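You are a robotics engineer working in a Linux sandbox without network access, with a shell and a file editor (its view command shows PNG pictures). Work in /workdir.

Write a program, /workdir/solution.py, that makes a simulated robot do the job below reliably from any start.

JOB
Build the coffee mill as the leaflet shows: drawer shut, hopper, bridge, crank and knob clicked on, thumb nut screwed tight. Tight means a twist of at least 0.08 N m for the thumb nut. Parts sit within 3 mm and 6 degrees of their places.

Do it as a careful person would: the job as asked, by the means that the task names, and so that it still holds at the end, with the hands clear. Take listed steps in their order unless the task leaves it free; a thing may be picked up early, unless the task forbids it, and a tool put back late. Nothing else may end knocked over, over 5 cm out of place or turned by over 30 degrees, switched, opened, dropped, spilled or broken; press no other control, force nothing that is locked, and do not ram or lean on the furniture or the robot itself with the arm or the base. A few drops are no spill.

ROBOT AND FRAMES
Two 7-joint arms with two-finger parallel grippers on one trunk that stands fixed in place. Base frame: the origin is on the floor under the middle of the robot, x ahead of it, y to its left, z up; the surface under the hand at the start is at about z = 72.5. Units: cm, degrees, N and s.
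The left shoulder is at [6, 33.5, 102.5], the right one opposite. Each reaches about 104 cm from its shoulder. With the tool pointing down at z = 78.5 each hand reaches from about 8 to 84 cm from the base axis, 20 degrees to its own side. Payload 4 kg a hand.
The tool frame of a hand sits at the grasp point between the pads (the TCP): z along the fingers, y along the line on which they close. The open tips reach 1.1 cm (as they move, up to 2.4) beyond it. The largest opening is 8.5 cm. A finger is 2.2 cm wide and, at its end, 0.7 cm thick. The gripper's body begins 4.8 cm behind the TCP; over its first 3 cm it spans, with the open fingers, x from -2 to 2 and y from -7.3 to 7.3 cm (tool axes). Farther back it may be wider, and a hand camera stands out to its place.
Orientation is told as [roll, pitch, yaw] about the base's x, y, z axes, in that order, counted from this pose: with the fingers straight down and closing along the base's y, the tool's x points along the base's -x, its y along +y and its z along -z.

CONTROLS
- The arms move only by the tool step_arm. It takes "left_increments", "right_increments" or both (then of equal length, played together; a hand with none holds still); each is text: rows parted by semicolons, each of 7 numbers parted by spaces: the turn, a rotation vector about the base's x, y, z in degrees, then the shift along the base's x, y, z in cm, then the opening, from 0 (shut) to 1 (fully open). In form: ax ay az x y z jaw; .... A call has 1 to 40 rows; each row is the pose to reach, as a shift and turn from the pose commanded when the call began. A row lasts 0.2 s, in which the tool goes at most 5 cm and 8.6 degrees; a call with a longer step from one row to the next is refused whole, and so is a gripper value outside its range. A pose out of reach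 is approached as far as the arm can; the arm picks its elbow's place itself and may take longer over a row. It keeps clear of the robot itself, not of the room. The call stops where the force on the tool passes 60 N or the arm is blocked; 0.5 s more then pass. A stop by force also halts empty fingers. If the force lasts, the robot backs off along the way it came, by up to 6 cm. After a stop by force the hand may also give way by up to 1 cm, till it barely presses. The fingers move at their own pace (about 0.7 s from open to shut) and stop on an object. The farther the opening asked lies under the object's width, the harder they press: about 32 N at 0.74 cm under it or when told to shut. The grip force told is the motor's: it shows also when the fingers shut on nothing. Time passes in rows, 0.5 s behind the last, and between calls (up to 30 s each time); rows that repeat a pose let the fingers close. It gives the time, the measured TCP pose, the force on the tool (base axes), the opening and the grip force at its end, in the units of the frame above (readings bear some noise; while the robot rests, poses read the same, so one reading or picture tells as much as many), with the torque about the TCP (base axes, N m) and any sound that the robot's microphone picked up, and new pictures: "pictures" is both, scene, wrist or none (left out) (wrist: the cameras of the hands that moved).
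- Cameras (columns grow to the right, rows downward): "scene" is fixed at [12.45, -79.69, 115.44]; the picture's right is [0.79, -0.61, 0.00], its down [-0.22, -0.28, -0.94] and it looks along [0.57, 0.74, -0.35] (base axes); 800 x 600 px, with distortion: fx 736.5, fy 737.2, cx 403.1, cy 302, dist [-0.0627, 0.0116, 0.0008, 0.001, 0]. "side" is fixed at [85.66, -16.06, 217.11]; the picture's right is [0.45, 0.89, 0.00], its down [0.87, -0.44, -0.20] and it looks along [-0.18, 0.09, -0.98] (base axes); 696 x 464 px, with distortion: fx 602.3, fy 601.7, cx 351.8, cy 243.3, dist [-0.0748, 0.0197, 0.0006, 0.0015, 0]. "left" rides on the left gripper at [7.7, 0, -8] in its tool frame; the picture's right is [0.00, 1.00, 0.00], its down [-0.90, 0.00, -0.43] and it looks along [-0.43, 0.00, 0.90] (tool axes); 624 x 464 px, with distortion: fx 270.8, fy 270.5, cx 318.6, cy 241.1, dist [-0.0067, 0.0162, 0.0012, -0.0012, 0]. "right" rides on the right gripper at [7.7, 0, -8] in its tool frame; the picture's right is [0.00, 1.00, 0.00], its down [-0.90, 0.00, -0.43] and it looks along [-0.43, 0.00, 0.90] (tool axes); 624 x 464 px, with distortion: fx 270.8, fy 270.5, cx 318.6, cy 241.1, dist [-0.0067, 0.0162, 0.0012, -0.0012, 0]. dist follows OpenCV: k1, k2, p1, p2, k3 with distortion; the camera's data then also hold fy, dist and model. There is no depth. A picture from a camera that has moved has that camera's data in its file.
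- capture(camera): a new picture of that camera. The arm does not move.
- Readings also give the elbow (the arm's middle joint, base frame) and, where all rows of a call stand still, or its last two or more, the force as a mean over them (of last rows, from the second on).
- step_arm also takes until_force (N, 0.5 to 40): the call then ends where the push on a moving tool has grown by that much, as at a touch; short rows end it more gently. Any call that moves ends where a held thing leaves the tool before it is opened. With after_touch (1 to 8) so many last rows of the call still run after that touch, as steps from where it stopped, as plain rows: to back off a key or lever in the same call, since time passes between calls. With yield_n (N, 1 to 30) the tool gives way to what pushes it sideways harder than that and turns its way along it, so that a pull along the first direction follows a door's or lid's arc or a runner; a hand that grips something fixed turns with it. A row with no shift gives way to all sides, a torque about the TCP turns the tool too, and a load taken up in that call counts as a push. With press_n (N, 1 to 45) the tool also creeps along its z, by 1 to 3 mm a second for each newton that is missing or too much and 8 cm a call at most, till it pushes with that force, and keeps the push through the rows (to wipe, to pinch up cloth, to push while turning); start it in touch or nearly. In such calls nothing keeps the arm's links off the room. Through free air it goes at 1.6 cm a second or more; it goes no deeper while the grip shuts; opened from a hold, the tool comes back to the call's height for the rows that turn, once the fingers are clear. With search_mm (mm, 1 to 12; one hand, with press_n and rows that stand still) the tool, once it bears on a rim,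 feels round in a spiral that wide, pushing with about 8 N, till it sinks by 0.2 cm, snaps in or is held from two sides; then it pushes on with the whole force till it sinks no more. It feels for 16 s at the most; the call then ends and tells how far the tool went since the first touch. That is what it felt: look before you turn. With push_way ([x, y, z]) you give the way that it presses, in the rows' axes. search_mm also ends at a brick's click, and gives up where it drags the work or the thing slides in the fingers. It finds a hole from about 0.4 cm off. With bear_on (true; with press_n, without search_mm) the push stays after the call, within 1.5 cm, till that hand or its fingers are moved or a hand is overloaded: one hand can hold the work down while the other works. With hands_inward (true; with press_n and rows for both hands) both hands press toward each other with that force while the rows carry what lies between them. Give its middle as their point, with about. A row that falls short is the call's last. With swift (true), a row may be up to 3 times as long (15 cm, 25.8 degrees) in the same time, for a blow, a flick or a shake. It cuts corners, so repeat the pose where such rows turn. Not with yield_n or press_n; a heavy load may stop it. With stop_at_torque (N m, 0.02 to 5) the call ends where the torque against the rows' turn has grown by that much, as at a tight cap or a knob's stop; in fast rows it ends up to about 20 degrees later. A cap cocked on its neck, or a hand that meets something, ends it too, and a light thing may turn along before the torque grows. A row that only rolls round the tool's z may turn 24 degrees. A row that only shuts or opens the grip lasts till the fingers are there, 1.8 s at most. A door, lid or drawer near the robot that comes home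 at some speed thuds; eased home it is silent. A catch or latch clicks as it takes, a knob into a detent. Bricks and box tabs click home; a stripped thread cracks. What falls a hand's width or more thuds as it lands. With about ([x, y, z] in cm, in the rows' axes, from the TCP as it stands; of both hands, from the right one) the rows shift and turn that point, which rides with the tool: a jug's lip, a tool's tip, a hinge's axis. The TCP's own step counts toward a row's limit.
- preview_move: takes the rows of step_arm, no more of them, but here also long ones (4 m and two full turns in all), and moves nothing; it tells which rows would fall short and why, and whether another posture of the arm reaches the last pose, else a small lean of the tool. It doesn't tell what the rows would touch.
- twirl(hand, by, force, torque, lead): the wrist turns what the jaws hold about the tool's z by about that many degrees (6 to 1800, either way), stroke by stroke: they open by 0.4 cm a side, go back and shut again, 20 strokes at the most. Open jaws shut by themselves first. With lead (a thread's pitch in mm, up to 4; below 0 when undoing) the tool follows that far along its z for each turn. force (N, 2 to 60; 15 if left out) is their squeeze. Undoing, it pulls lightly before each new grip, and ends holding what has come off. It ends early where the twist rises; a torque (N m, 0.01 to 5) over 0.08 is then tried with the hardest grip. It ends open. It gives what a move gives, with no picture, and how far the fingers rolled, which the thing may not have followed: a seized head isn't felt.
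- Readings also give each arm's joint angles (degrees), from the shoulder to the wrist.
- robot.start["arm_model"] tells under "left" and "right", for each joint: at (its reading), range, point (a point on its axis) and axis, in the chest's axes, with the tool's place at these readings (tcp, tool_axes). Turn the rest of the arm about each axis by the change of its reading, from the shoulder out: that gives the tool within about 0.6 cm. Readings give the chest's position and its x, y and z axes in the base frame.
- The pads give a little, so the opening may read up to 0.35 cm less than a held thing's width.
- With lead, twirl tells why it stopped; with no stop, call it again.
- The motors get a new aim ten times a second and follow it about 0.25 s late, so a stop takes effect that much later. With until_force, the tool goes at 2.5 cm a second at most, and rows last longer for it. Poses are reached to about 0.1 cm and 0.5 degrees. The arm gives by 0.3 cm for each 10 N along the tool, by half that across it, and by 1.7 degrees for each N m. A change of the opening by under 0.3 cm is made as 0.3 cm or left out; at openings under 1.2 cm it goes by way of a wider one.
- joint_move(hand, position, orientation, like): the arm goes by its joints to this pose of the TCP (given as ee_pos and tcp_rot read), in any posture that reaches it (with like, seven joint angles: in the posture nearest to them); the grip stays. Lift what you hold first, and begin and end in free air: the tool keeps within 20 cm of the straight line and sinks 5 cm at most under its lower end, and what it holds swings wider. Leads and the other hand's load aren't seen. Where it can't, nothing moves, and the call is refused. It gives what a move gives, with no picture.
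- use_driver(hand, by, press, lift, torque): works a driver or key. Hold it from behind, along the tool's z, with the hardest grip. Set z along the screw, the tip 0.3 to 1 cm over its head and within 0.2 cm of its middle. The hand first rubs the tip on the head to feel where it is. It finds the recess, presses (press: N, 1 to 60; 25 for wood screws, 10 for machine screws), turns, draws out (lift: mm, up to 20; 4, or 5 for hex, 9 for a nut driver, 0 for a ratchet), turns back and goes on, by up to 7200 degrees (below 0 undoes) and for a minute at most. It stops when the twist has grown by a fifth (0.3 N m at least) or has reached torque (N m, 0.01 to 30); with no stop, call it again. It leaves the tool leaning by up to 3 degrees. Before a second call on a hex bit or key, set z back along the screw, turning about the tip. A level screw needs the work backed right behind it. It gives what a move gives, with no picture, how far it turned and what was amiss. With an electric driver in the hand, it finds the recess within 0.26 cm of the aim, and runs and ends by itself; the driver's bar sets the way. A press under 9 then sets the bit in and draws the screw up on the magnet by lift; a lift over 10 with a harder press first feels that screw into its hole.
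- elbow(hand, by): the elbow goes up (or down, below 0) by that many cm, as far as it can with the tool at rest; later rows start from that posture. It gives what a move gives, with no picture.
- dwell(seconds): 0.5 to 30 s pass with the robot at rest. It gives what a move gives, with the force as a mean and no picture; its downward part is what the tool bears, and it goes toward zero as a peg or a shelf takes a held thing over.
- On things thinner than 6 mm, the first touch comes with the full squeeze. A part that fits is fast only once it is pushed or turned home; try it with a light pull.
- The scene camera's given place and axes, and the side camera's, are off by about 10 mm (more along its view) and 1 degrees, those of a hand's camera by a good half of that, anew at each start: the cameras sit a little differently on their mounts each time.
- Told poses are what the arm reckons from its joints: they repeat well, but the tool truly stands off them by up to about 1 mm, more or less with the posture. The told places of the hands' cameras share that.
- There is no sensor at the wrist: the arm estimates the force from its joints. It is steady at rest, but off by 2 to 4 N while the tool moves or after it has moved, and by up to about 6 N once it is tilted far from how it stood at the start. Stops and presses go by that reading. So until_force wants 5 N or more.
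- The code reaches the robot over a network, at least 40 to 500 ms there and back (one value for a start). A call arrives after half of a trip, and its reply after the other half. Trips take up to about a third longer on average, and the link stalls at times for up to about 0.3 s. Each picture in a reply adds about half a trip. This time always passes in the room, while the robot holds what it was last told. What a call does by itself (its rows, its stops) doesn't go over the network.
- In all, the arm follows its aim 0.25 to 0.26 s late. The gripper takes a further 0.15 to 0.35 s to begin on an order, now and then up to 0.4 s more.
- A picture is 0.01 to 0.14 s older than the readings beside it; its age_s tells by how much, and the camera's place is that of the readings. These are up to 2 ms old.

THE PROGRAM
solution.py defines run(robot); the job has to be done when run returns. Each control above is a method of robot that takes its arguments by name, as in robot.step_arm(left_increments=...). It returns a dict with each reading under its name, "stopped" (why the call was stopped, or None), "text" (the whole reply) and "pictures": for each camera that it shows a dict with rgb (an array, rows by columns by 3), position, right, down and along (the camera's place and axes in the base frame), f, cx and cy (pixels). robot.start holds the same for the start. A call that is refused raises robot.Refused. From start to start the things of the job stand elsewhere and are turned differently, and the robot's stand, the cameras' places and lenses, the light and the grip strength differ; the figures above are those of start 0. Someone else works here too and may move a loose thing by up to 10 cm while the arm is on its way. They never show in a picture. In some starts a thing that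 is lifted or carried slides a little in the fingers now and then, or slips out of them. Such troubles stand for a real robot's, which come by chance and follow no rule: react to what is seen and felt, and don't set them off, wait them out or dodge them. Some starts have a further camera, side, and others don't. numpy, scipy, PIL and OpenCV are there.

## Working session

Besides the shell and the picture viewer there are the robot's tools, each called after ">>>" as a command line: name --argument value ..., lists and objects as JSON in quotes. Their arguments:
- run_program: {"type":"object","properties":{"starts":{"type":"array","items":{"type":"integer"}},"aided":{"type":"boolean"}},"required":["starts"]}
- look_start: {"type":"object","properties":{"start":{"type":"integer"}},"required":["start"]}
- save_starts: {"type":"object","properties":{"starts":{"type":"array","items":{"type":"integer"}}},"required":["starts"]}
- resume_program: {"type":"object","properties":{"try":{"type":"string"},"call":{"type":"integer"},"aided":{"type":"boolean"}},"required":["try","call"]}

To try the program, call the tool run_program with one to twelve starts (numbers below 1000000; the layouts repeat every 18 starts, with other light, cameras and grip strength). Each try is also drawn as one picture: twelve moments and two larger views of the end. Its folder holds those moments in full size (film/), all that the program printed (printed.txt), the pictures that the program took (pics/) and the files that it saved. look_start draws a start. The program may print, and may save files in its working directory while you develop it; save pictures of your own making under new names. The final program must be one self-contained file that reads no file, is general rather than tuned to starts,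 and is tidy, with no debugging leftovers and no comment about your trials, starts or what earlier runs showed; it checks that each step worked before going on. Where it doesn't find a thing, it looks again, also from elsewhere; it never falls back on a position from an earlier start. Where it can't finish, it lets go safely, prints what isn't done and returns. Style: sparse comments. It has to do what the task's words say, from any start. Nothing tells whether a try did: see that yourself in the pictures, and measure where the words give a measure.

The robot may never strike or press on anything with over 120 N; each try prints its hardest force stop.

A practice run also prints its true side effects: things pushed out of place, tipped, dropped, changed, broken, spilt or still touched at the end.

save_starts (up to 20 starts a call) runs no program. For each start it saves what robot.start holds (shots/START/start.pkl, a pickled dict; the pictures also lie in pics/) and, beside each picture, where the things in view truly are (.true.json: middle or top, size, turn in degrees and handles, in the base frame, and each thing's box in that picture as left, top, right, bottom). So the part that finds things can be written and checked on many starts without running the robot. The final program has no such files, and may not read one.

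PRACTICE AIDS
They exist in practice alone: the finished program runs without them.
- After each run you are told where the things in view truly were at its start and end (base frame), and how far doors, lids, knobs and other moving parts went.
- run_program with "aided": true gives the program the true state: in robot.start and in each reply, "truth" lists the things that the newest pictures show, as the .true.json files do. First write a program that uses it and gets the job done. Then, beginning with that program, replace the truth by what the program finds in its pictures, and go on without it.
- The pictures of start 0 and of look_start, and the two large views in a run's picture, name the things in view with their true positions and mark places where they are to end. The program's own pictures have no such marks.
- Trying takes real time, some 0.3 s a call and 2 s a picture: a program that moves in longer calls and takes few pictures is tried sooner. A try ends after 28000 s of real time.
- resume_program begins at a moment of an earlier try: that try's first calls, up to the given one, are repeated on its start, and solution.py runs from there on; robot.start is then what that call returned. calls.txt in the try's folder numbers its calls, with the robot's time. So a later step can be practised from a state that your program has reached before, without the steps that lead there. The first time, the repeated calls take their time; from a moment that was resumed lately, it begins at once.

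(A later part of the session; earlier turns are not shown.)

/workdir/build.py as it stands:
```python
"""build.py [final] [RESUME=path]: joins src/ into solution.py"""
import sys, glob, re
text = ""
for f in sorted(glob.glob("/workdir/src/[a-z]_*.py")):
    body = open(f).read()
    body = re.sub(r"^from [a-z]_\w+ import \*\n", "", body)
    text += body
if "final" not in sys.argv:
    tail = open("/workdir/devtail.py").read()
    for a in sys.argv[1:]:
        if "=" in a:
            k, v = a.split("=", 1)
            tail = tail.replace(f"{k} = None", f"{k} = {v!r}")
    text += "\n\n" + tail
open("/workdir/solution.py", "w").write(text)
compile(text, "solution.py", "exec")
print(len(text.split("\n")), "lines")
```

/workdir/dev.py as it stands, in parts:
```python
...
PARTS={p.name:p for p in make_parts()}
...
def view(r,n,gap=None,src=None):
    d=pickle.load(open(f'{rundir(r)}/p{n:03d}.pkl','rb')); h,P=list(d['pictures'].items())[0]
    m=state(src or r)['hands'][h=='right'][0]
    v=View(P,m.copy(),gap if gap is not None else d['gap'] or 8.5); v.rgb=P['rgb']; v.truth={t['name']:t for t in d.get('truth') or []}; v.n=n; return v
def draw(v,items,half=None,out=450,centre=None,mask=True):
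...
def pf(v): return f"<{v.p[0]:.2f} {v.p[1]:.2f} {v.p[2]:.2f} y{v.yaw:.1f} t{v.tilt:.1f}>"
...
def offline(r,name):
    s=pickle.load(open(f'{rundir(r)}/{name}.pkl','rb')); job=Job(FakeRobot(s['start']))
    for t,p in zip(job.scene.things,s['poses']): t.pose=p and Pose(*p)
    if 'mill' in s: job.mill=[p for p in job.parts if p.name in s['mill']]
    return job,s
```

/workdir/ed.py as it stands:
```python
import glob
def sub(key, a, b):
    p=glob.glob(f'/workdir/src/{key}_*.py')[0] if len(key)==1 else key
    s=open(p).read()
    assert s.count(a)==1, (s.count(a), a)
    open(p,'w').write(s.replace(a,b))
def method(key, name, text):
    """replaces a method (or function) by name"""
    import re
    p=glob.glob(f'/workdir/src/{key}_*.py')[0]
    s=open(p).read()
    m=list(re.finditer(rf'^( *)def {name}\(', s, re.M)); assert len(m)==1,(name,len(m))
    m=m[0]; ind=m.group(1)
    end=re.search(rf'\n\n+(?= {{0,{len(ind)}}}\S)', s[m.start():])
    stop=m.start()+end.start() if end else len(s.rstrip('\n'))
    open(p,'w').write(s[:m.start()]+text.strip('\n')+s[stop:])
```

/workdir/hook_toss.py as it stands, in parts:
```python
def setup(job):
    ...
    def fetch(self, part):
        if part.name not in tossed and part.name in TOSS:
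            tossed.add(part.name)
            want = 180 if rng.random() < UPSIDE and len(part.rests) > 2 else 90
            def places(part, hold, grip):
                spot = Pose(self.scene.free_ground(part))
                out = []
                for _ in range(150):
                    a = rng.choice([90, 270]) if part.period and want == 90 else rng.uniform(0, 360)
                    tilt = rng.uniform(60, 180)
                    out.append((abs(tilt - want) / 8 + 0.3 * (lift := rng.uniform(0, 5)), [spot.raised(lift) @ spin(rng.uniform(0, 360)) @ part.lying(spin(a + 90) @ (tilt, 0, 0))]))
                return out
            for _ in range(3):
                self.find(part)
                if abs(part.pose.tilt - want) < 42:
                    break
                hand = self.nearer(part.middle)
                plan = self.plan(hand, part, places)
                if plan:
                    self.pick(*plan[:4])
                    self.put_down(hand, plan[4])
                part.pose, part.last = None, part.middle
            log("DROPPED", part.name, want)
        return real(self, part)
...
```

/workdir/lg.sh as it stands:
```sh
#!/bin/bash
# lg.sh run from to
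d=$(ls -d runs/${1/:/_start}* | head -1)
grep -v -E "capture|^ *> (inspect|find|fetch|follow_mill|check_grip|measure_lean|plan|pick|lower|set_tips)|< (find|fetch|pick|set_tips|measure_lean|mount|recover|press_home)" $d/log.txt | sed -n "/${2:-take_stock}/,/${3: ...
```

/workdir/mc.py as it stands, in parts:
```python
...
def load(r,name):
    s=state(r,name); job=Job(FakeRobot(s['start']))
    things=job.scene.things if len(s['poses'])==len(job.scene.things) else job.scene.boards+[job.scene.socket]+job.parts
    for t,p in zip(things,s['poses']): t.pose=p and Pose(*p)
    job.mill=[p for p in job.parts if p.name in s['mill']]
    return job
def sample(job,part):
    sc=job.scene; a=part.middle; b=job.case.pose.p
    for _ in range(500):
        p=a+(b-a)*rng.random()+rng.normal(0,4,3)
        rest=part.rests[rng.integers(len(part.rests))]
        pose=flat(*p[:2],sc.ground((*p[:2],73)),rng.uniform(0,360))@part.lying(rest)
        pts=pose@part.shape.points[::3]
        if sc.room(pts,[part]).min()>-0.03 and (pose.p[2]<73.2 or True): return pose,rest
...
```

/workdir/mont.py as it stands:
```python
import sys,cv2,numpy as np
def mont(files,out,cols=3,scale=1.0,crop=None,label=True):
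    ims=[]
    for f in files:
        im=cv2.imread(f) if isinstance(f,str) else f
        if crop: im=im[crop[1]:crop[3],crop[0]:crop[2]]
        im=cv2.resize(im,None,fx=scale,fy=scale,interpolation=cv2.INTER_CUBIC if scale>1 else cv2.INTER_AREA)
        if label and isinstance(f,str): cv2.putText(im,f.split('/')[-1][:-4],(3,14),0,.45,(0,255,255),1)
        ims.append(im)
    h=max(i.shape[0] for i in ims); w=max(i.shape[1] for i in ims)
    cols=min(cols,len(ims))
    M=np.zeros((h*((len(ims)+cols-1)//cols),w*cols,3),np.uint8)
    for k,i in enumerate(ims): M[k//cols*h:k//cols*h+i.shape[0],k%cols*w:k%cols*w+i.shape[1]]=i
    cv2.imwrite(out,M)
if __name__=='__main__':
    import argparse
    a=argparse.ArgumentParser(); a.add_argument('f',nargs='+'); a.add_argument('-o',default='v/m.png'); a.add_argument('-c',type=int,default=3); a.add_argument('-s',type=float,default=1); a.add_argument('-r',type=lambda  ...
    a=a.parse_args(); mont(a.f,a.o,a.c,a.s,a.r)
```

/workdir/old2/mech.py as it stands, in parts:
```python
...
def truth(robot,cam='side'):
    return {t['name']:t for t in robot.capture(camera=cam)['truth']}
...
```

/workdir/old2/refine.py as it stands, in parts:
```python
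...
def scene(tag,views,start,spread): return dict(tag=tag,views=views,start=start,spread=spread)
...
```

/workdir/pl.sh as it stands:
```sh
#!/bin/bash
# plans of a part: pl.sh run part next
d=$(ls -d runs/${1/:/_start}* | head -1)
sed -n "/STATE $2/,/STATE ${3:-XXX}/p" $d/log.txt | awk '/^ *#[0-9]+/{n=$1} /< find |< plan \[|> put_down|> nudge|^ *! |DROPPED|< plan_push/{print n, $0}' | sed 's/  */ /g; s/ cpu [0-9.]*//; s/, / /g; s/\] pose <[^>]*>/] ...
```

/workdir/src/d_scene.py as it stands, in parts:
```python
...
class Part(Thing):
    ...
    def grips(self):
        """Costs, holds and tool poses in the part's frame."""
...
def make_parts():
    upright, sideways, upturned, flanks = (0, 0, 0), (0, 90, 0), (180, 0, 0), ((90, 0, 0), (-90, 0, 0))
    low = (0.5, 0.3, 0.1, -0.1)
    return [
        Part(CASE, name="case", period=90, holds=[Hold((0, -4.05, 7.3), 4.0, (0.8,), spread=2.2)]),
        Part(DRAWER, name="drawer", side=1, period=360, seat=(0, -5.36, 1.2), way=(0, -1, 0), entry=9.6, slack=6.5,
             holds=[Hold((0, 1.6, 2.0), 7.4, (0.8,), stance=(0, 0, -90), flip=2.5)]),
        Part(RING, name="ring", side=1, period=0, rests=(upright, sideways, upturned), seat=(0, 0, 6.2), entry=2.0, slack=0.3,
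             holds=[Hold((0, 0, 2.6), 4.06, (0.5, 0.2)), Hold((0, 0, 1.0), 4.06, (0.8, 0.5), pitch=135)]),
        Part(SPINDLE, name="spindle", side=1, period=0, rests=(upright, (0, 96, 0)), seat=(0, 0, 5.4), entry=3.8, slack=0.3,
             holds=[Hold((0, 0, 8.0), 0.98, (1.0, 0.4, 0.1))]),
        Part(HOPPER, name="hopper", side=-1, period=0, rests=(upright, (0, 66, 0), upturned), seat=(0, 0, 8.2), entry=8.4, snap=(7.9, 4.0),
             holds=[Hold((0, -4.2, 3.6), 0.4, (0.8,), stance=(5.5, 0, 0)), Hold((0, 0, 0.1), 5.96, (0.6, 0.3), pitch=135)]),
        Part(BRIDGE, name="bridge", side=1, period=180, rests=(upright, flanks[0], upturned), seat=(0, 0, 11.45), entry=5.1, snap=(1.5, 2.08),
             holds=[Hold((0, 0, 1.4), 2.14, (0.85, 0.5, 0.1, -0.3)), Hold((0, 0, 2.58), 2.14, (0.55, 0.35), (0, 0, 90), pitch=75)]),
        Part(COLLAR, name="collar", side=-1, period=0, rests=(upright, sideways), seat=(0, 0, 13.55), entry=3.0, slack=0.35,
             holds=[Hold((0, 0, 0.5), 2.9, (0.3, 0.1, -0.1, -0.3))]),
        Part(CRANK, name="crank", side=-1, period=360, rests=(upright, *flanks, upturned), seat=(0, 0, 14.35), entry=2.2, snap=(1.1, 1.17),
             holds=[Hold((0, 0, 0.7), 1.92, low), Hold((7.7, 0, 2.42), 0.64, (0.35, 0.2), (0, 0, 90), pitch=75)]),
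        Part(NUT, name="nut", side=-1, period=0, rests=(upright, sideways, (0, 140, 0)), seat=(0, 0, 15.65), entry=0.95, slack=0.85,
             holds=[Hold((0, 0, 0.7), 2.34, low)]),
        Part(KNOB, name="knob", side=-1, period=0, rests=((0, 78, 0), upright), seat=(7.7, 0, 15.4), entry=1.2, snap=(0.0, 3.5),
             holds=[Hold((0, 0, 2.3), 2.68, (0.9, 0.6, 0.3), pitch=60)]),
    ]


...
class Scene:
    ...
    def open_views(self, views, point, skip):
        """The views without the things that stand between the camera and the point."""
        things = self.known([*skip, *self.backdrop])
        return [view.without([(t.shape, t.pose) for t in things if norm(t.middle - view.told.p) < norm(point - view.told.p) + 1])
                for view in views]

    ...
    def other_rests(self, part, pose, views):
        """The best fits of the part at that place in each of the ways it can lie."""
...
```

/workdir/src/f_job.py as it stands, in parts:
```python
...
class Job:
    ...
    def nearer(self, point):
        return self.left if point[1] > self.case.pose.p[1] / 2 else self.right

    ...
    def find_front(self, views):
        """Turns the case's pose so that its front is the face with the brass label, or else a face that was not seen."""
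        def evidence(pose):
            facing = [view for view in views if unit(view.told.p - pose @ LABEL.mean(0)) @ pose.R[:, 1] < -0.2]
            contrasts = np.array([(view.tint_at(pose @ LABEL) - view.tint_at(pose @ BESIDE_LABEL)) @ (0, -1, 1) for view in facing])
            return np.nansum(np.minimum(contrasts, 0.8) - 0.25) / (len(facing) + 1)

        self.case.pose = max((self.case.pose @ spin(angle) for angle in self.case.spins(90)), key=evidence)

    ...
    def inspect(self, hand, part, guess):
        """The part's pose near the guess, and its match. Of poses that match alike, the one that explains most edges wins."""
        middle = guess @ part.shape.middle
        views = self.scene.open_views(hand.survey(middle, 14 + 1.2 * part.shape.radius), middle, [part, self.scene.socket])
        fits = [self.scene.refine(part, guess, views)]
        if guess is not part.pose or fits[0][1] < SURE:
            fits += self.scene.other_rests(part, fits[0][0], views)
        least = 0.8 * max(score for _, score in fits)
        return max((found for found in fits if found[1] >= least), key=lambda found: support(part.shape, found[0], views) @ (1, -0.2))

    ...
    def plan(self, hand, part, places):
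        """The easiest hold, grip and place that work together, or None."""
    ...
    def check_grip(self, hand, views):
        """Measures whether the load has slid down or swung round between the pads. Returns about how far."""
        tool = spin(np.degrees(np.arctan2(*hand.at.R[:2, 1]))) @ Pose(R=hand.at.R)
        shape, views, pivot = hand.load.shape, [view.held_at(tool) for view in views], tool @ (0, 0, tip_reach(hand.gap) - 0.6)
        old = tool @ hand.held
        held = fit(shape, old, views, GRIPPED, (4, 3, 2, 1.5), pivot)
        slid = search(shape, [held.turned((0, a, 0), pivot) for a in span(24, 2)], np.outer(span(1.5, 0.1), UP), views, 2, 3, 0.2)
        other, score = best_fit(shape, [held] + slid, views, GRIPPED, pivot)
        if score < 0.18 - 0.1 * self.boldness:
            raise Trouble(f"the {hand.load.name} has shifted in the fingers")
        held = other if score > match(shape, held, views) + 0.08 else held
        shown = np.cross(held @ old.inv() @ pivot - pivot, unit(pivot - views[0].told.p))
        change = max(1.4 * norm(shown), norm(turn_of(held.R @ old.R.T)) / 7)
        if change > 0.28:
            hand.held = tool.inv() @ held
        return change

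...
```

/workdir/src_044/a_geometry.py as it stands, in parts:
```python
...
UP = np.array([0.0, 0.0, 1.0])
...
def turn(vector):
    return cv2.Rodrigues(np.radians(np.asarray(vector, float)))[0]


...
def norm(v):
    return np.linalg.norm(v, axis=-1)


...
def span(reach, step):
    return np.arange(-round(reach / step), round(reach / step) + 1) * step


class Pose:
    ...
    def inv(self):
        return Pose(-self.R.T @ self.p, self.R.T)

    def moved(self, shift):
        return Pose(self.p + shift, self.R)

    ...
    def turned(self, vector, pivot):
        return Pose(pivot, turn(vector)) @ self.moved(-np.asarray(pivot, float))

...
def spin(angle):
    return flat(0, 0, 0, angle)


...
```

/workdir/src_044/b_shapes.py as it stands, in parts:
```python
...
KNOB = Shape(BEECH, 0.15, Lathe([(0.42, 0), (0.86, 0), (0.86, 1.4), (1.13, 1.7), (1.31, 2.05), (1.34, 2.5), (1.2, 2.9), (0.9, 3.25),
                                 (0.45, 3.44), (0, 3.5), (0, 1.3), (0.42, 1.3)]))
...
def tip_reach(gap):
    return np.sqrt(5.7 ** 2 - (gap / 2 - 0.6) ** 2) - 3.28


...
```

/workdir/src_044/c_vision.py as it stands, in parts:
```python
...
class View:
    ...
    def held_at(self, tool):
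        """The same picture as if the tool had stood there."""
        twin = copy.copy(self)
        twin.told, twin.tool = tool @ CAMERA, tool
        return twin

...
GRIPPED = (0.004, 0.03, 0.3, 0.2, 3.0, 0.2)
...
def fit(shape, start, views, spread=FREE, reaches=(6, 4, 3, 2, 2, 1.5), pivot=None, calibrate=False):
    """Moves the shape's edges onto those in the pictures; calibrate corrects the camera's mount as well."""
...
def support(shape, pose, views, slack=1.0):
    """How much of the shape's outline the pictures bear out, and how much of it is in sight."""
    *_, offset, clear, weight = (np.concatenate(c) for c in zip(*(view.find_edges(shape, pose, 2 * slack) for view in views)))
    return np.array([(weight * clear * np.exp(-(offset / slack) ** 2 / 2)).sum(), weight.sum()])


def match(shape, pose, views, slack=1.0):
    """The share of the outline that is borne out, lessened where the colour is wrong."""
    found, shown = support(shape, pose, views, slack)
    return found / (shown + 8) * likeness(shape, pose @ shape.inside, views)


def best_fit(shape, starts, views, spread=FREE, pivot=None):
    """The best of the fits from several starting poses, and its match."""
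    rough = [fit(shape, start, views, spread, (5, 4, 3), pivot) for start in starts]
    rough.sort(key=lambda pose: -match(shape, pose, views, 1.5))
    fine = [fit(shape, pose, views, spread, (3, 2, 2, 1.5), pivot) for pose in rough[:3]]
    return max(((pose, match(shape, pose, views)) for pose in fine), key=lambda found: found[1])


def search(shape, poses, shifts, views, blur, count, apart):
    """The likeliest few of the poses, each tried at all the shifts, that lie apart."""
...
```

```bash
cd /workdir; export OMP_NUM_THREADS=1; cat > t1.py <<'E'
from mc import *
for name in ('bridge','crank'):
    for r in ('37:75','37:77','44:80'):
        for k in range(4):
            job=load(r,name); part=getattr(job,name)
            while True:
                pose,rest=sample(job,part)
                if abs(rest[0])==90: break
            part.pose=pose; h=job.nearer(part.middle); t=time.time()
            p=job.plan(h,part,job.seat_places) or job.plan(h,part,job.rest_places)
            print(name,r,pf(pose),p and (p[2].width,pf(p[3]),pf(p[4])),round(time.time()-t,1),flush=True)
E
python t1.py
```

```text
bridge 37:75 <74.33 22.32 73.57 y-26.2 t90.0> (2.14, '<0.00 1.78 3.61 y90.0 t120.0>', '<62.47 14.73 73.30 y0.0 t0.0>') 1.2
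bridge 37:75 <62.60 17.99 74.37 y-18.4 t90.0> (2.14, '<0.00 1.78 3.61 y90.0 t120.0>', '<62.47 14.73 73.30 y0.0 t0.0>') 1.2
bridge 37:75 <64.99 6.55 74.37 y97.1 t90.0> (2.14, '<0.00 1.85 2.58 y90.0 t90.0>', '<62.34 14.96 74.98 y30.0 t15.0>') 1.0
bridge 37:75 <65.41 15.81 74.37 y-143.2 t90.0> (2.14, '<0.00 1.78 3.61 y90.0 t120.0>', '<62.47 14.73 73.30 y30.0 t0.0>') 0.5
bridge 37:77 <62.95 18.08 73.57 y-20.3 t90.0> (2.14, '<0.00 1.85 2.58 y-90.0 t90.0>', '<54.11 30.33 75.14 y-30.0 t30.0>') 1.3
bridge 37:77 <65.35 21.77 73.57 y14.6 t90.0> (2.14, '<0.00 1.79 3.06 y90.0 t105.0>', '<53.85 29.88 74.80 y0.0 t0.0>') 1.2
bridge 37:77 <56.85 -4.26 73.57 y-163.5 t90.0> None 0.8
bridge 37:77 <60.63 25.93 74.37 y-14.2 t90.0> (2.14, '<0.00 1.79 3.06 y90.0 t105.0>', '<53.85 29.88 74.80 y0.0 t0.0>') 1.1
bridge 44:80 <44.70 18.37 74.37 y101.5 t90.0> (2.14, '<0.00 1.78 3.61 y90.0 t120.0>', '<45.55 20.00 73.30 y-30.0 t0.0>') 1.6
bridge 44:80 <46.90 26.61 74.37 y-63.9 t90.0> (2.14, '<0.00 1.79 3.06 y90.0 t105.0>', '<45.76 25.99 74.80 y-30.0 t0.0>') 1.3
bridge 44:80 <58.50 28.13 74.37 y3.4 t90.0> (2.14, '<0.00 1.78 3.61 y90.0 t120.0>', '<57.82 27.57 73.30 y0.0 t0.0>') 1.1
bridge 44:80 <52.88 19.10 74.37 y171.2 t90.0> (2.14, '<0.00 1.78 3.61 y90.0 t120.0>', '<53.54 19.72 73.30 y-30.0 t0.0>') 1.4
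crank 37:75 <65.29 -34.83 74.26 y44.5 t90.0> (0.64, '<7.70 -1.99 2.95 y-90.0 t105.0>', '<60.99 -31.35 74.80 y-30.0 t0.0>') 1.5
crank 37:75 <69.95 -23.49 73.46 y131.3 t90.0> None 0.8
crank 37:75 <72.95 -32.85 74.26 y158.1 t90.0> (0.64, '<7.70 -1.79 3.45 y-90.0 t120.0>', '<60.48 -33.23 73.30 y0.0 t0.0>') 1.5
crank 37:75 <67.39 -26.44 74.26 y-37.7 t90.0> (0.64, '<7.70 1.79 3.45 y90.0 t120.0>', '<68.00 -33.23 73.30 y180.0 t0.0>') 2.2
crank 37:77 <44.47 -1.43 73.46 y-89.0 t90.0> None 0.9
crank 37:77 <39.65 -2.13 73.46 y-41.0 t90.0> None 0.7
crank 37:77 <49.80 -5.08 73.46 y171.1 t90.0> (0.64, '<7.70 1.99 1.89 y90.0 t75.0>', '<49.05 -16.40 73.98 y-150.0 t45.0>') 1.4
crank 37:77 <47.75 -6.65 73.46 y139.0 t90.0> (0.64, '<7.70 1.99 1.89 y90.0 t75.0>', '<49.05 -16.40 73.98 y-150.0 t45.0>') 1.4
crank 44:80 <41.66 -25.16 74.26 y33.5 t90.0> (0.64, '<7.70 -1.79 3.45 y-90.0 t120.0>', '<40.49 -28.08 73.30 y30.0 t0.0>') 1.2
crank 44:80 <46.68 -30.30 74.26 y99.8 t90.0> (0.64, '<7.70 1.79 3.45 y90.0 t120.0>', '<50.98 -24.73 73.30 y-150.0 t0.0>') 1.6
crank 44:80 <41.76 -17.29 74.26 y-83.7 t90.0> (0.64, '<7.70 2.06 2.42 y90.0 t90.0>', '<47.14 -24.57 75.05 y-150.0 t15.0>') 1.6
crank 44:80 <37.32 -17.10 73.46 y123.2 t90.0> (0.64, '<7.70 1.99 2.95 y90.0 t105.0>', '<47.00 -24.32 74.80 y-150.0 t0.0>') 1.5
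```

```bash
cd /workdir; sed -e 's/UPSIDE=0.5, TOSS="[a-z ]*"/UPSIDE=0.0, TOSS="bridge crank nut"/' -e 's/want = 180 if rng.random() < UPSIDE/want = 180 if (rng.random() < UPSIDE or part.name == "nut")/' -e 's/rng.uniform(0, 5)/rng.uniform(0, 3)/' hook_toss.py > hook_toss2.py; python build.py RESUME=/workdir/runs/044_start85/state_bridge.pkl HOOK=/workdir/hook_toss2.py
```

```text
1695 lines
```

>>> resume_program --try "044_start85" --call 357 --aided true

```text
start 85: the program ran to its end; ended at 2228 s after 627 calls; force stops 0; side effects: none; picture: runs/045_start85/film.png
truly, at the start (base frame, cm): coffee mill case middle [54.4, 0.1, 76.6], turned 22.0 degrees; grounds drawer middle [47.4, 20.5, 75.5], turned -100.0 degrees; burr ring middle [56.4, 37.1, 74.8], turned -71.0 degrees; burr spindle middle [57.0, 23.4, 79.1], turned -86.0 degrees; notched collar middle [62.7, -32.8, 73.4], turned 109.0 degrees; bean hopper middle [59.5, -16.3, 75.3], turned -34.0 degrees; bearing bridge middle [47.5, 35.5, 74.0], turned 116.0 degrees; mill crank middle [38.5, -36.0, 74.1], turned -99.0 degrees; thumb nut middle [38.2, -14.1, 74.2], turned -152.0 degrees; crank knob middle [57.0, -35.6, 73.7], turned -87.0 degrees; green prep board middle [46.0, -23.2, 72.9], turned -86.0 degrees; coffee mill leaflet middle [82.5, -8.3, 85.8], turned -93.0 degrees; cream prep board middle [46.7, 28.2, 73.4], turned -86.0 degrees; green beaker middle [68.0, -45.5, 76.9], turned -90.0 degrees; yellow beaker middle [58.5, -50.0, 76.9], turned -90.0 degrees
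truly, at the end (base frame, cm): coffee mill case middle [49.9, 1.0, 76.6], turned -90.0 degrees; grounds drawer middle [47.2, 1.0, 75.9], turned -90.0 degrees; burr ring middle [49.7, 1.0, 80.2], turned -65.0 degrees; burr spindle middle [49.6, 1.0, 83.5], turned -41.0 degrees; notched collar middle [49.6, 1.1, 86.5], turned 60.0 degrees; bean hopper middle [49.6, 1.0, 82.7], turned 127.0 degrees; bearing bridge middle [49.6, 1.0, 85.1], turned 90.0 degrees; mill crank middle [49.2, -2.8, 88.0], turned -96.0 degrees; thumb nut middle [49.6, 1.0, 89.1], turned 16.0 degrees; crank knob middle [52.4, -10.5, 74.0], turned 179.0 degrees; cream prep board middle [46.7, 28.2, 73.4], turned -86.0 degrees; yellow beaker middle [58.5, -50.0, 76.9], turned -90.0 degrees; green prep board middle [46.0, -23.2, 72.9], turned -86.0 degrees; yellow beaker lid middle [57.5, -60.5, 73.5], turned -90.0 degrees; green beaker middle [68.0, -45.5, 76.9], turned -90.0 degrees
Trouble: the bridge slipped out of the fingers.
Trouble: the crank slipped out of the fingers.
Trouble: the knob is not in its place.
Trouble: the knob is not in its place.
Trouble: the knob slipped out of the fingers.
Not done: knob
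calls 984 t 2228.0 cpu 250
```

```bash
cd /workdir; ./pl.sh 045:85 bridge; cat kn.sh; ./kn.sh 045:85
```

```text
#363 < find pose <47.51 35.50 72.86 y115.9 t6.0> ERR [0.04 0.1 -0.11] tilt 6/5
#363 < plan [left bridge H2.14 <0.00 0.00 3.30 y0.0 t180.0> <48.48 31.33 75.68 y178.6 t65.6>]
#369 > put_down left <48.48 31.33 75.68 y178.6 t65.6>
#385 < find pose <48.49 31.63 73.30 y178.9 t0.0> ERR [-0.01 0.13 0.04] tilt 0/0
#385 < plan [left bridge H2.14 <0.00 0.00 2.95 y0.0 t180.0> <48.24 31.39 75.25 y-16.9 t62.9>]
#391 > put_down left <48.24 31.39 75.25 y-16.9 t62.9>
#408 < find pose <48.36 31.81 73.30 y-16.6 t0.0> ERR [0.06 0.11 0.04] tilt 0/0
#408 < plan [left bridge H2.14 <0.00 1.60 3.51 y90.0 t120.0> <47.87 33.11 76.82 y37.3 t90.5>]
#414 > put_down left <47.87 33.11 76.82 y37.3 t90.5>
#418 DROPPED bridge 90
#429 < find pose <48.49 32.32 74.36 y37.4 t90.3> ERR [0.02 0.1 0.06] tilt 90/90
#429 < plan [left bridge H2.14 <0.00 1.78 3.61 y90.0 t120.0> <48.50 32.28 73.30 y-30.0 t0.0>]
#435 > put_down left <48.50 32.28 73.30 y-30.0 t0.0>
#436 ! put_down: the bridge slipped out of the fingers
#436 ! fetch: the bridge slipped out of the fingers
#436 ! mount: the bridge slipped out of the fingers
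#453 < find pose <46.51 31.82 75.34 y165.6 t176.7> ERR [0.02 0.08 0.01] tilt 177/180
#453 < plan [left bridge H2.14 <-1.35 0.00 -0.94 y180.0 t30.0> <46.06 32.93 79.05 y-60.0 t60.0>]
#459 > put_down left <46.06 32.93 79.05 y-60.0 t60.0>
#476 < find pose <44.78 34.78 73.30 y121.9 t0.0> ERR [-0.02 0.08 0.04] tilt 0/0
#476 < plan [left bridge H2.14 <0.00 0.00 2.95 y0.0 t180.0> <49.67 0.99 84.40 y89.4 t0.0>]
#513 < find pose <62.67 -32.85 73.03 y19.8 t20.2> ERR [0.1 -0.04 0.0] tilt 20/20
#513 < plan [right collar H2.9 <0.00 0.00 2.56 y0.0 t180.0> <49.72 1.09 86.40 y-30.2 t0.0>]
#536 < find pose <39.32 -32.18 73.39 y-99.5 t6.5> ERR [0.19 0.01 -0.04] tilt 7/6
#536 < plan [right crank H1.92 <0.00 0.00 2.61 y0.0 t180.0> <42.34 -27.26 76.38 y173.2 t67.1>]
#542 > put_down right <42.34 -27.26 76.38 y173.2 t67.1>
#558 < find pose <42.73 -26.94 73.30 y174.0 t0.0> ERR [0.19 -0.05 0.0] tilt 0/0
#558 < plan [right crank H1.92 <0.00 0.00 2.61 y0.0 t180.0> <37.21 -29.54 76.60 y87.5 t61.7>]
#564 > put_down right <37.21 -29.54 76.60 y87.5 t61.7>
#580 < find pose <35.99 -30.00 73.30 y76.3 t0.0> ERR [0.18 -0.04 0.0] tilt 0/0
#580 < plan [right crank H1.92 <0.00 0.00 2.81 y0.0 t180.0> <37.19 -29.54 76.79 y87.6 t65.3>]
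#586 > put_down right <37.19 -29.54 76.79 y87.6 t65.3>
#587 ! put_down: the crank slipped out of the fingers
#587 ! mount: the crank slipped out of the fingers
#606 < find pose <36.24 -30.21 73.30 y81.5 t0.0> ERR [0.19 0.01 -0.0] tilt 0/0
#606 < plan [right crank H1.92 <0.00 0.00 2.61 y0.0 t180.0> <49.76 0.92 87.30 y-90.4 t0.0>]
#642 < find pose <38.38 -14.17 73.30 y-8.2 t0.0> ERR [0.18 -0.07 -0.01] tilt 0/0
#642 < plan [right nut H2.34 <0.00 0.00 2.59 y0.0 t180.0> <37.23 -19.33 77.39 y-89.2 t75.9>]
#649 > put_down right <37.23 -19.33 77.39 y-89.2 t75.9>
#664 < find pose <42.07 -23.96 73.30 y18.3 t0.0> ERR [0.17 0.04 -0.01] tilt 0/0
#664 < plan [right nut H2.34 <0.27 0.47 2.72 y-120.0 t165.0> <42.19 -22.65 76.40 y13.1 t88.6>]
#670 > put_down right <42.19 -22.65 76.40 y13.1 t88.6>
#685 < find pose <40.29 -27.50 74.49 y65.0 t87.4> ERR [0.2 -0.01 0.03] tilt 87/90
#685 < plan [right nut H2.34 <-1.83 0.00 0.21 y180.0 t75.0> <40.21 -27.48 77.83 y-15.0 t158.1>]
#691 > put_down right <40.21 -27.48 77.83 y-15.0 t158.1>
#695 DROPPED nut 180
#706 < find pose <42.09 -27.57 75.03 y-178.1 t140.9> ERR [0.14 -0.08 0.04] tilt 141/143
#706 < plan [right nut H2.34 <-1.29 -0.35 -0.64 y-165.0 t45.0> <42.68 -28.28 75.81 y90.0 t60.0>]
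#712 > put_down right <42.68 -28.28 75.81 y90.0 t60.0>
#727 < find pose <42.43 -27.66 74.58 y122.8 t92.0> ERR [0.21 0.01 0.05] tilt 92/90
#727 < plan [right nut H2.34 <-1.58 0.42 1.65 y165.0 t120.0> <49.86 0.96 89.00 y149.7 t0.0>]
#781 < find pose <58.89 -35.60 73.43 y176.5 t77.8> ERR [0.19 -0.01 0.1] tilt 78/78
#781 < plan [right knob H2.68 <-1.71 0.00 2.76 y180.0 t105.0> <49.45 -6.68 88.35 y109.8 t0.0>]
#832 ! mount: the knob is not in its place
#903 < find pose <55.60 -16.87 75.00 y-20.9 t100.2> ERR [0.12 -0.14 -0.21] tilt 100/121
#903 < plan [right knob H2.68 <-1.42 0.38 2.30 y165.0 t90.0> <49.32 -6.70 88.35 y129.6 t0.0>]
#952 ! mount: the knob is not in its place
#975 < find pose <54.16 -6.20 73.31 y-131.7 t75.7> ERR [0.19 -0.1 0.04] tilt 76/78
#975 < plan [right knob H2.68 <-1.21 -0.32 3.55 y-165.0 t135.0> <49.36 -6.75 88.35 y69.4 t0.0>]
#982 ! insert: the knob slipped out of the fingers
#982 ! fetch: the knob slipped out of the fingers
#982 ! mount: the knob slipped out of the fingers
#!/bin/bash
./lg.sh $1 "STATE knob" XXXX 170 | grep -E "check_grip|uf' 7|lower|! |press_n|< measure|< sight|< follow_mill 0.[3-9]|< plan" | cut -c1-150 | head -${2:-30}
 < plan [right knob H2.68 <-1.71 0.00 2.76 y180.0 t105.0> <49.45 -6.68 88.35 y109.8 t0.0>] pose <58.89 -35.60 73.43 y176.5 t77.8>
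 < check_grip 2.63 CG knob moved [0.16 -0.04 0.14] turned [-0.0 18.44 -0.01] ERR [0.16 0.13 0.1] tilt 19/0 NOM [0.25 -0.02 -0.02] tilt 0/0
 < check_grip 0.24 CG knob moved [0.0 0.0 0.0] turned [0.0 0.0 0.0] ERR [0.1 0.14 0.13] tilt 0/19 NOM [0.1 0.14 0.13] tilt 0/19
 < sight_pin [0.0 -0.17 -0.0]
 #797 right 10 [('uf' 7)] [49.9 -8.26 92.56] [0.2 56.1 -69.7] F [-0.3 -0.8 1.6] gap 2.67 STOP stopped in row 5 (right hand): the force on the tool cha
 < lower False pose <58.89 -35.60 73.43 y176.5 t77.8>
 < check_grip 0.25 CG knob moved [0.0 0.0 0.0] turned [0.0 0.0 0.0] ERR [0.11 0.08 0.06] tilt 0/19 NOM [0.11 0.08 0.06] tilt 0/19
 < sight_pin [0.02 -0.29 0.0]
 #804 right 10 [('uf' 7)] [49.86 -8.43 92.54] [0.5 56.4 -70.1] F [-0.1 -0.1 1.7] gap 2.67 STOP stopped in row 6 (right hand): the force on the tool ch
 < lower False pose <58.89 -35.60 73.43 y176.5 t77.8>
 < check_grip 0.24 CG knob moved [0.0 0.0 0.0] turned [0.0 0.0 0.0] ERR [0.12 0.1 0.11] tilt 0/19 NOM [0.12 0.1 0.11] tilt 0/19
 < sight_pin [-0.0 -0.31 0.0]
 #811 right 10 [('uf' 7)] [49.92 -8.51 92.52] [-0.1 56.4 -70.3] F [-0.2 -0.4 1.3] gap 2.67 STOP stopped in row 5 (right hand): the force on the tool c
 < lower False pose <58.89 -35.60 73.43 y176.5 t77.8>
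 < check_grip 0.24 CG knob moved [0.0 0.0 0.0] turned [0.0 0.0 0.0] ERR [0.08 0.1 0.08] tilt 0/19 NOM [0.08 0.1 0.08] tilt 0/19
 < sight_pin [-0.0 -0.29 -0.0]
 #818 right 10 [('uf' 7)] [49.84 -8.37 92.54] [-0.4 56.6 -70.5] F [-0.2 -1.0 1.1] gap 2.67 STOP stopped in row 5 (right hand): the force on the tool c
 < lower False pose <58.89 -35.60 73.43 y176.5 t77.8>
 < check_grip 0.24 CG knob moved [0.0 0.0 0.0] turned [0.0 0.0 0.0] ERR [0.11 0.19 0.06] tilt 0/19 NOM [0.11 0.19 0.06] tilt 0/19
 < sight_pin [0.04 -0.28 0.0]
 #825 right 10 [('uf' 7)] [50.0 -8.82 91.44] [-0.4 56.6 -70.6] F [-1.2 -1.2 2.4] gap 2.67 STOP stopped in row 10 (right hand): the force on the tool c
 < lower True pose <58.89 -35.60 73.43 y176.5 t77.8>
 < measure inf pose <49.42 -6.84 87.48 y-90.1 t0.1> seat <49.46 -6.72 87.90 y-90.2 t0.0> ERR [-7.48 10.86 14.33] tilt 0/121
! mount: the knob is not in its place
 < plan [right knob H2.68 <-1.42 0.38 2.30 y165.0 t90.0> <49.32 -6.70 88.35 y129.6 t0.0>] pose <55.60 -16.87 75.00 y-20.9 t100.2>
 < check_grip 0.34 CG knob moved [-0.16 -0.01 -0.02] turned [0.0 -2.39 0.01] ERR [0.16 0.36 -0.14] tilt 2/24 NOM [0.15 0.38 0.02] tilt 0/24
 < sight_pin [0.14 0.02 0.0]
 #917 right 10 [('uf' 7)] [50.0 -8.17 91.5] [-175.5 87.7 119.1] F [-1.6 -0.8 2.4] gap 2.73 STOP stopped in row 7 (right hand): the force on the tool c
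 < lower False pose <55.60 -16.87 75.00 y-20.9 t100.2>
 < check_grip 0.15 CG knob moved [0.0 0.0 0.0] turned [0.0 0.0 0.0] ERR [0.13 0.33 -0.08] tilt 0/21 NOM [0.13 0.33 -0.08] tilt 0/21
```

```bash
cd /workdir; ./lg.sh 045:85 "STATE knob" "lower False" 170 | sed -n '14,60p'; cat an_knob.py | head -40
```

```text
 #788 right 14 [49.88 -18.32 93.45] [0.0 74.7 -70.2] F [0.3 -0.2 -0.6] gap 2.67 
 #790 right 6 [49.82 -8.21 93.33] [-0.7 75.1 -71.0] F [-0.4 -1.4 0.3] gap 2.67 
 best_fit <-2.44 -0.05 -2.55 y-180.0 t18.5> 0.69
 < check_grip 2.63 CG knob moved [0.16 -0.04 0.14] turned [-0.0 18.44 -0.01] ERR [0.16 0.13 0.1] tilt 19/0 NOM [0.25 -0.02 -0.02] tilt 0/0
 best_fit <49.78 1.04 72.50 y-90.2 t0.0> 0.61
 < follow_mill 0.03 case <49.81 1.07 72.50 y-90.2 t0.0>
 #792 right 5 [49.88 -18.13 93.78] [0.1 56.7 -70.4] F [0.2 0.2 0.9] gap 2.67 
 #794 right 6 [49.8 -8.05 93.89] [0.1 56.7 -70.3] F [-0.2 -0.8 0.4] gap 2.67 
 best_fit <-1.51 -0.04 -3.17 y-179.9 t0.1> 0.70
 < check_grip 0.24 CG knob moved [0.0 0.0 0.0] turned [0.0 0.0 0.0] ERR [0.1 0.14 0.13] tilt 0/19 NOM [0.1 0.14 0.13] tilt 0/19
 best_fit <49.80 1.02 72.50 y-90.0 t0.0> 0.67
 < follow_mill 0.07 case <49.81 1.07 72.50 y-90.2 t0.0>
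 > sight_pin <49.40 -6.66 90.69 y109.7 t0.2> [V793 V795] V795
 best_fit <49.84 0.87 86.85 y-92.9 t0.0> 0.45
 < sight_pin [0.0 -0.17 -0.0]
 #796 right 2 [49.86 -8.22 92.63] [0.2 56.1 -69.7] F [-0.6 -0.3 0.5] gap 2.67 
 #797 right 10 [('uf' 7)] [49.9 -8.26 92.56] [0.2 56.1 -69.7] F [-0.3 -0.8 1.6] gap 2.67 STOP stopped in row 5 (right hand): the force on the tool changed by as much as w
 < lower False pose <58.89 -35.60 73.43 y176.5 t77.8>
from dev import *
import re
def cases(r):
    log=open(rundir(r)+'/log.txt').read(); log=log[log.index('STATE knob'):]
    for m in re.finditer(r'> check_grip right \[V(\d+) V(\d+)\]',log):
        yield int(m[1]),int(m[2])
if __name__=='__main__':
    v=view('37:77',374,src='37:77')
    for k in ('mill crank','crank knob','thumb nut'): print(v.truth[k])
    print(CRANK.middle,KNOB.middle)
    for r in ('37:75','37:76','37:77','37:90'): print(r,list(cases(r)))
```

```bash
cd /workdir; export OMP_NUM_THREADS=1; cat > t1.py <<'E'
from dev import *
src='44:85'
vs=[view('45:85',n,gap=2.67,src=src) for n in (789,791)]
print(vs[1].truth['crank knob'])
hand_at=vs[1].tool
grip=Pose((-1.71,0,2.76),turn((0,0,0)))
# nominal grip from the planner
part=PARTS['knob']
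g=[g for c,h,g in part.grips() if abs(g.tilt-105)<1 and norm(g.p-(-1.71,0,2.76))<0.05][0]
held=g.inv()
tool=spin(np.degrees(np.arctan2(*hand_at.R[:2,1])))@Pose(R=hand_at.R)
W=[v.held_at(tool) for v in vs]
pivot=tool@(0,0,tip_reach(2.67)-0.6)
old=tool@held
f=fit(KNOB,old,W,GRIPPED,(4,3,2,1.5),pivot)
print(pf(old),match(KNOB,old,W),pf(f),match(KNOB,f,W))
slid=search(KNOB,[f.turned((0,a,0),pivot) for a in span(24,2)],np.outer(span(1.5,0.1),UP),W,2,3,0.2)
o,s=best_fit(KNOB,[f]+slid,W,GRIPPED,pivot); print(pf(o),s, support(KNOB,o,W), support(KNOB,f,W))
ims=[draw(w,[(KNOB,p)],half=60,out=400,centre=f@KNOB.middle) for p in (f,o) for w in W[1:]]+[draw(W[1],[],half=60,out=400,centre=f@KNOB.middle)]
cv2.imwrite('v/m.png',np.hstack(ims))
E
python t1.py
```

```text
{'name': 'crank knob', 'centre': [49.2, -6.6, 92.3], 'size': [2.8, 2.8, 3.5], 'yaw': -147.0, 'tilt': 0, 'foot_top_z': [90.5, 94.0]}
<-2.86 0.01 1.54 y-0.8 t150.1> 0.2773070170447495 <-2.86 -0.02 1.54 y-0.8 t150.0> 0.28098231252331585
<-3.23 -0.03 -0.03 y-0.5 t134.7> 0.3113995742969868 [ 43.16 130.6 ] [ 47.09 159.6 ]
```

View /workdir/v/m.png

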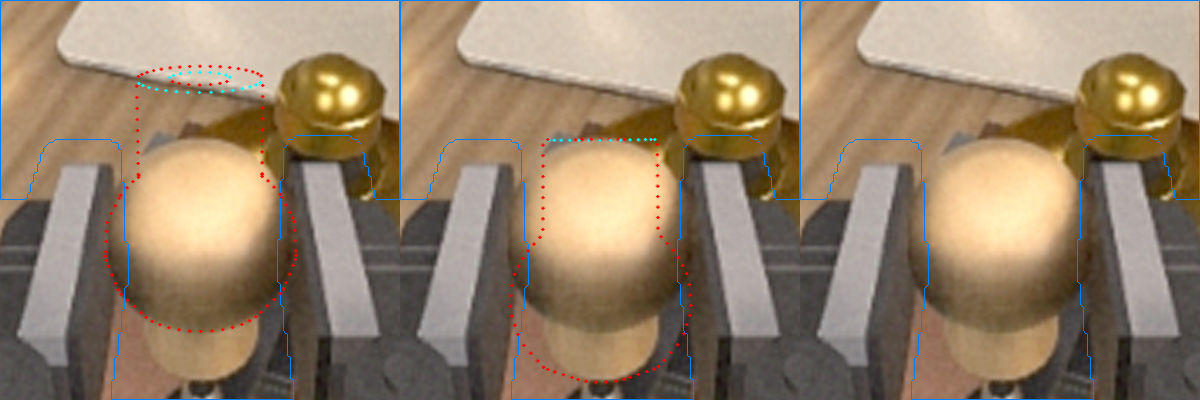

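```bash
cd /workdir; export OMP_NUM_THREADS=1; sed -i 's/^g=\[g for.*/g=[g for c,h,g in part.grips() if abs(g.tilt-105)<1 and norm(g.p-(-1.71,0,2.76))<0.05 and (hand_at@g.inv()).tilt<5][0]/' t1.py; python t1.py
```

```text
{'name': 'crank knob', 'centre': [49.2, -6.6, 92.3], 'size': [2.8, 2.8, 3.5], 'yaw': -147.0, 'tilt': 0, 'foot_top_z': [90.5, 94.0]}
<-1.72 -0.01 -2.76 y180.0 t0.2> 0.536630033792956 <-1.71 -0.04 -2.75 y180.0 t0.2> 0.5714741811557105
<-2.44 -0.05 -2.55 y-180.0 t18.5> 0.6924145877529427 [51.24 66.  ] [ 78.86 130.  ]
```

View /workdir/v/m.png

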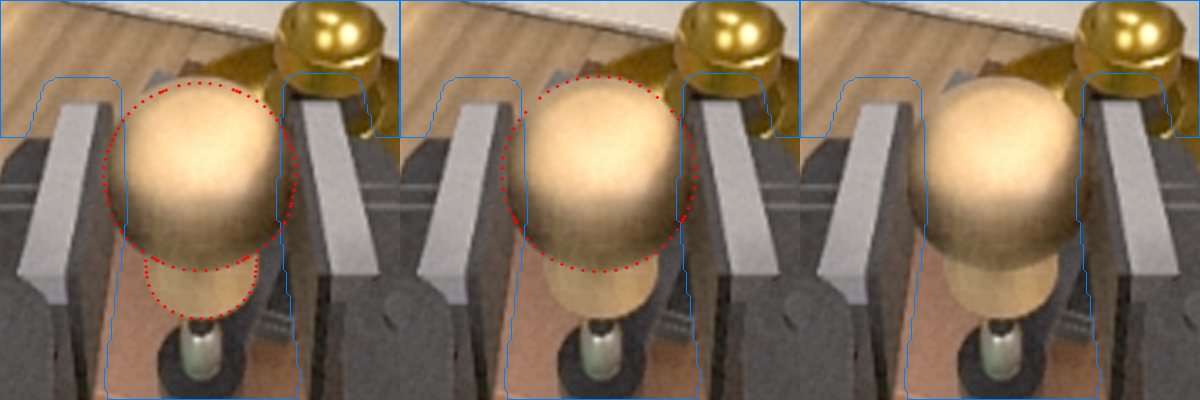

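```bash
cd /workdir; export OMP_NUM_THREADS=1; python - <<'E'
from ed import *
sub('c','''def best_fit(shape''','''def evidence(shape, pose, views):
    """How much more of the outline is borne out than chance would give."""
    return support(shape, pose, views) @ (1, -0.25)


def best_fit(shape''')
sub('f','support(part.shape, found[0], views) @ (1, -0.2))','evidence(part.shape, found[0], views))')
sub('f','''        held = other if score > match(shape, held, views) + 0.08 else held
''','''        if score > match(shape, held, views) + 0.08 and evidence(shape, other, views) > evidence(shape, held, views):
            held = other
''')
sub('f','''        def evidence(pose):
            facing''','''        def labelled(pose):
            facing''')
sub('f','key=evidence)','key=labelled)')
sub('d','rests=((0, 78, 0), upright), seat=(7.7','rests=((0, 78, 0), upright, (0, 120, 0)), seat=(7.7')
E
cat an_flip.py; sed -n '/! mount: the knob is not in its place/,/lower False/p' runs/045_start85/log.txt | grep -E "inspect|best_fit|check_grip|capture" | cut -c1-140 | head -120 | tail -42
```

```text
from dev import *
import re
from scipy.spatial import cKDTree
def samples(name,runs):
    for d in runs:
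        r=d.split('/')[-1].replace('_start',':')
        log=open(d+'/log.txt').read()
        try: state(r)
        except FileNotFoundError: continue
        for m in re.finditer(r'> inspect \w+ %s (.*?)< inspect \[<(\S+) (\S+) (\S+) y(\S+) t(\S+)> (\S+)\]'%name,log,re.S):
            ns=[int(n) for n in re.findall(r'#(\d+) capture',m[1])]
            if len(ns)!=2 or float(m[7])<0.3: continue
            vs=[view(r,n) for n in ns]; t=vs[-1].truth.get(TRUE[name])
            if t and norm(np.array(t['centre'][:2])-(float(m[2]),float(m[3])))<6: yield r,ns,vs,t,float(m[5])
def share(shape,pose,views):
    *_, offset, clear, weight = (np.concatenate(c) for c in zip(*(view.find_edges(shape, pose, 2) for view in views)))
    return (weight*clear*np.exp(-offset**2/2)).sum(),weight.sum()
def own(shape,pose,other,views,far=2.0):
    hit=tot=0
    for view in views:
        _,px,n,offset,clear,weight=view.find_edges(shape,pose,2)
        _,_,qx,qn=view.outline(shape,other)
        d=px[:,None]-qx; near=(norm(d)<4)&(np.abs((d*qn).sum(-1))<1.2)&(np.abs(n@qn.T)>0.8)
        w=weight*~near.any(1); hit+=(w*clear*np.exp(-offset**2/2)).sum(); tot+=w.sum()
    return hit,tot
def hypotheses(part,vs,t):
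    shape=part.shape; c=np.array(t['centre']); best=None
    poses=[]
    for tilt in {t['tilt'],-t['tilt']}:
        for roll in ((0,tilt,0),(tilt,0,0)) if t['tilt']>3 else ((0,0,0),):
            for a in (np.arange(0,360,10) if part.period or 10<t['tilt']<170 else [0]):
                R=turn((0,0,a))@turn(roll); poses.append(Pose(c-R@shape.middle,R))
    st=search(shape,poses,grid(span(.3,.15),span(.3,.15),[0]),vs,2,4,0.3)
    if not st: st=poses[:1]
    A=max((fit(shape,s,vs,(1,1,1,4,4,10)) for s in st),key=lambda p:(lambda h,w:h/(w+8))(*share(shape,p,vs)))
    cz={'ring':1.5,'crank':0.59,'bridge':1.2}[part.name]
    B=fit(shape,A@Pose().turned((180,0,0),np.array([0,0,cz])),vs,(1,1,1,4,4,10))
    return A,B
if __name__=='__main__':
    name=sys.argv[1]; part=PARTS[name]; runs=[d for g in sys.argv[2:] for d in sorted(glob.glob(f'/workdir/runs/{g}*'))]
    for k,(r,ns,vs,t,yaw) in enumerate(samples(name,runs)):
        if name=='crank' and r.startswith('042') and k%5: continue
        A,B=hypotheses(part,vs,t); (ha,wa),(hb,wb)=share(part.shape,A,vs),share(part.shape,B,vs)
        (ua,va),(ub,vb)=own(part.shape,A,B,vs),own(part.shape,B,A,vs)
        print(r,ns[0],'tilt',t['tilt'],round(A.tilt),round(B.tilt),'share %.2f %.2f'%(ha/(wa+8),hb/(wb+8)),'own %.0f/%.0f %.0f/%.0f'%(ua,va,ub,vb),'llr %.0f'%(ua-.3*va-ub+.3*vb),'like %.2f'%likeness(part.shape,A@part.shape.inside,vs))
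        best_fit <55.51 -16.85 74.83 y-43.2 t92.6> 0.45
        best_fit <58.26 -18.95 74.32 y140.1 t85.9> 0.32
        best_fit <57.75 -18.49 72.39 y20.0 t12.3> 0.48
      < inspect [<55.51 -16.85 74.83 y-43.2 t92.6> 0.45] pose <49.42 -6.84 87.48 y-90.1 t0.1> cpu 1.1
      > inspect right knob <56.64 -16.11 74.16 y-69.9 t78.8>
        #901 capture right t=None
        #903 capture right t=None
        best_fit <55.60 -16.87 75.00 y-20.9 t100.2> 0.45
        best_fit <55.60 -16.87 75.00 y-10.7 t100.0> 0.45
        best_fit <57.92 -18.96 74.54 y147.8 t80.8> 0.32
        best_fit <57.27 -18.65 72.39 y0.1 t14.0> 0.50
      < inspect [<55.60 -16.87 75.00 y-20.9 t100.2> 0.45] pose <49.42 -6.84 87.48 y-90.1 t0.1> cpu 1.2
      #907 capture right t=None
      #913 capture right t=None
      #915 capture right t=None
      > check_grip right [V913 V915]
        best_fit <-2.30 -0.01 -1.51 y-165.0 t18.4> 0.32
      < check_grip 0.34 CG knob moved [-0.16, -0.01, -0.02] turned [0.0, -2.39, 0.01] ERR [0.16, 0.36, -0.14] tilt 2/24 NOM [0.15, 0.38, 0.0
        best_fit <49.82 1.00 86.85 y-93.1 t0.0> 0.51
  #956 capture left t=None
  #958 capture left t=None
    best_fit <49.76 0.99 72.50 y-90.5 t0.0> 0.45
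      > inspect right knob <49.35 -6.91 87.77 y-89.3 t0.0>
        #962 capture right t=None
        #964 capture right t=None
        best_fit <47.80 -6.16 87.83 y-87.4 t15.0> 0.15
        best_fit <47.94 -4.19 73.01 y168.3 t83.8> 0.28
        best_fit <44.54 -4.54 72.28 y-12.7 t88.1> 0.31
        best_fit <47.71 -4.76 74.20 y-0.7 t14.9> 0.22
      < inspect [<44.54 -4.54 72.28 y-12.7 t88.1> 0.15] pose <49.35 -6.91 87.77 y-89.3 t0.0> cpu 1.2
      #966 capture right t=None
      #968 capture right t=None
      #970 capture right t=None
      > inspect right knob <54.16 -6.20 73.36 y-116.8 t77.7>
        #972 capture right t=None
        #975 capture right t=None
        best_fit <54.16 -6.20 73.31 y-131.7 t75.7> 0.69
        best_fit <54.16 -6.20 73.31 y-109.2 t75.9> 0.69
        best_fit <51.94 -8.46 72.91 y51.3 t76.3> 0.33
        best_fit <53.46 -8.55 71.52 y-5.9 t12.3> 0.44
      < inspect [<54.16 -6.20 73.31 y-131.7 t75.7> 0.69] pose <49.35 -6.91 87.77 y-89.3 t0.0> cpu 1.8
      #978 capture right t=None
```

```bash
cd /workdir; export OMP_NUM_THREADS=1; cat > t1.py <<'E'
from dev import *
src='44:85'
job,s=offline('45:85','state_knob')
vs=[view('45:85',n,src=src) for n in (901,903)]
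print(vs[1].truth['crank knob'])
part=job.knob
guess=Pose((56.64,-16.11,74.16),turn((0,0,-70))@turn((0,78,0)))
c=np.array(vs[1].truth['crank knob']['centre'])
guess=guess.moved(c-guess@KNOB.middle)
W=job.scene.open_views(vs,c,[part])
fits=list(job.scene.other_rests(part,guess,W))
for p,sc in fits: print(pf(p),round(sc,2),round(evidence(KNOB,p,W)),round(match(KNOB,p,W),2))
best=max(fits,key=lambda f:evidence(KNOB,f[0],W))[0]
ims=[draw(w,[(KNOB,best)],half=45,out=400) for w in W]
v=view('45:85',915,gap=2.7,src=src); ims.append(draw(v,[],half=70,out=400,centre=v.tool@(0,0,1.5)))
cv2.imwrite('v/m.png',np.hstack(ims))
E
python t1.py
```

```text
{'name': 'crank knob', 'centre': [56.9, -17.7, 74.9], 'size': [2.8, 2.8, 3.5], 'yaw': 171.0, 'tilt': 121, 'foot_top_z': [72.5, 77.4]}
<55.61 -16.86 75.02 y-22.7 t100.5> 0.45 43 0.45
<58.30 -18.90 74.31 y129.0 t86.1> 0.3 12 0.3
<57.69 -18.49 72.37 y4.8 t11.7> 0.27 38 0.49
<56.06 -16.63 75.84 y-76.3 t120.4> 0.68 105 0.68
<58.27 -18.34 75.78 y160.9 t120.3> 0.31 15 0.31
```

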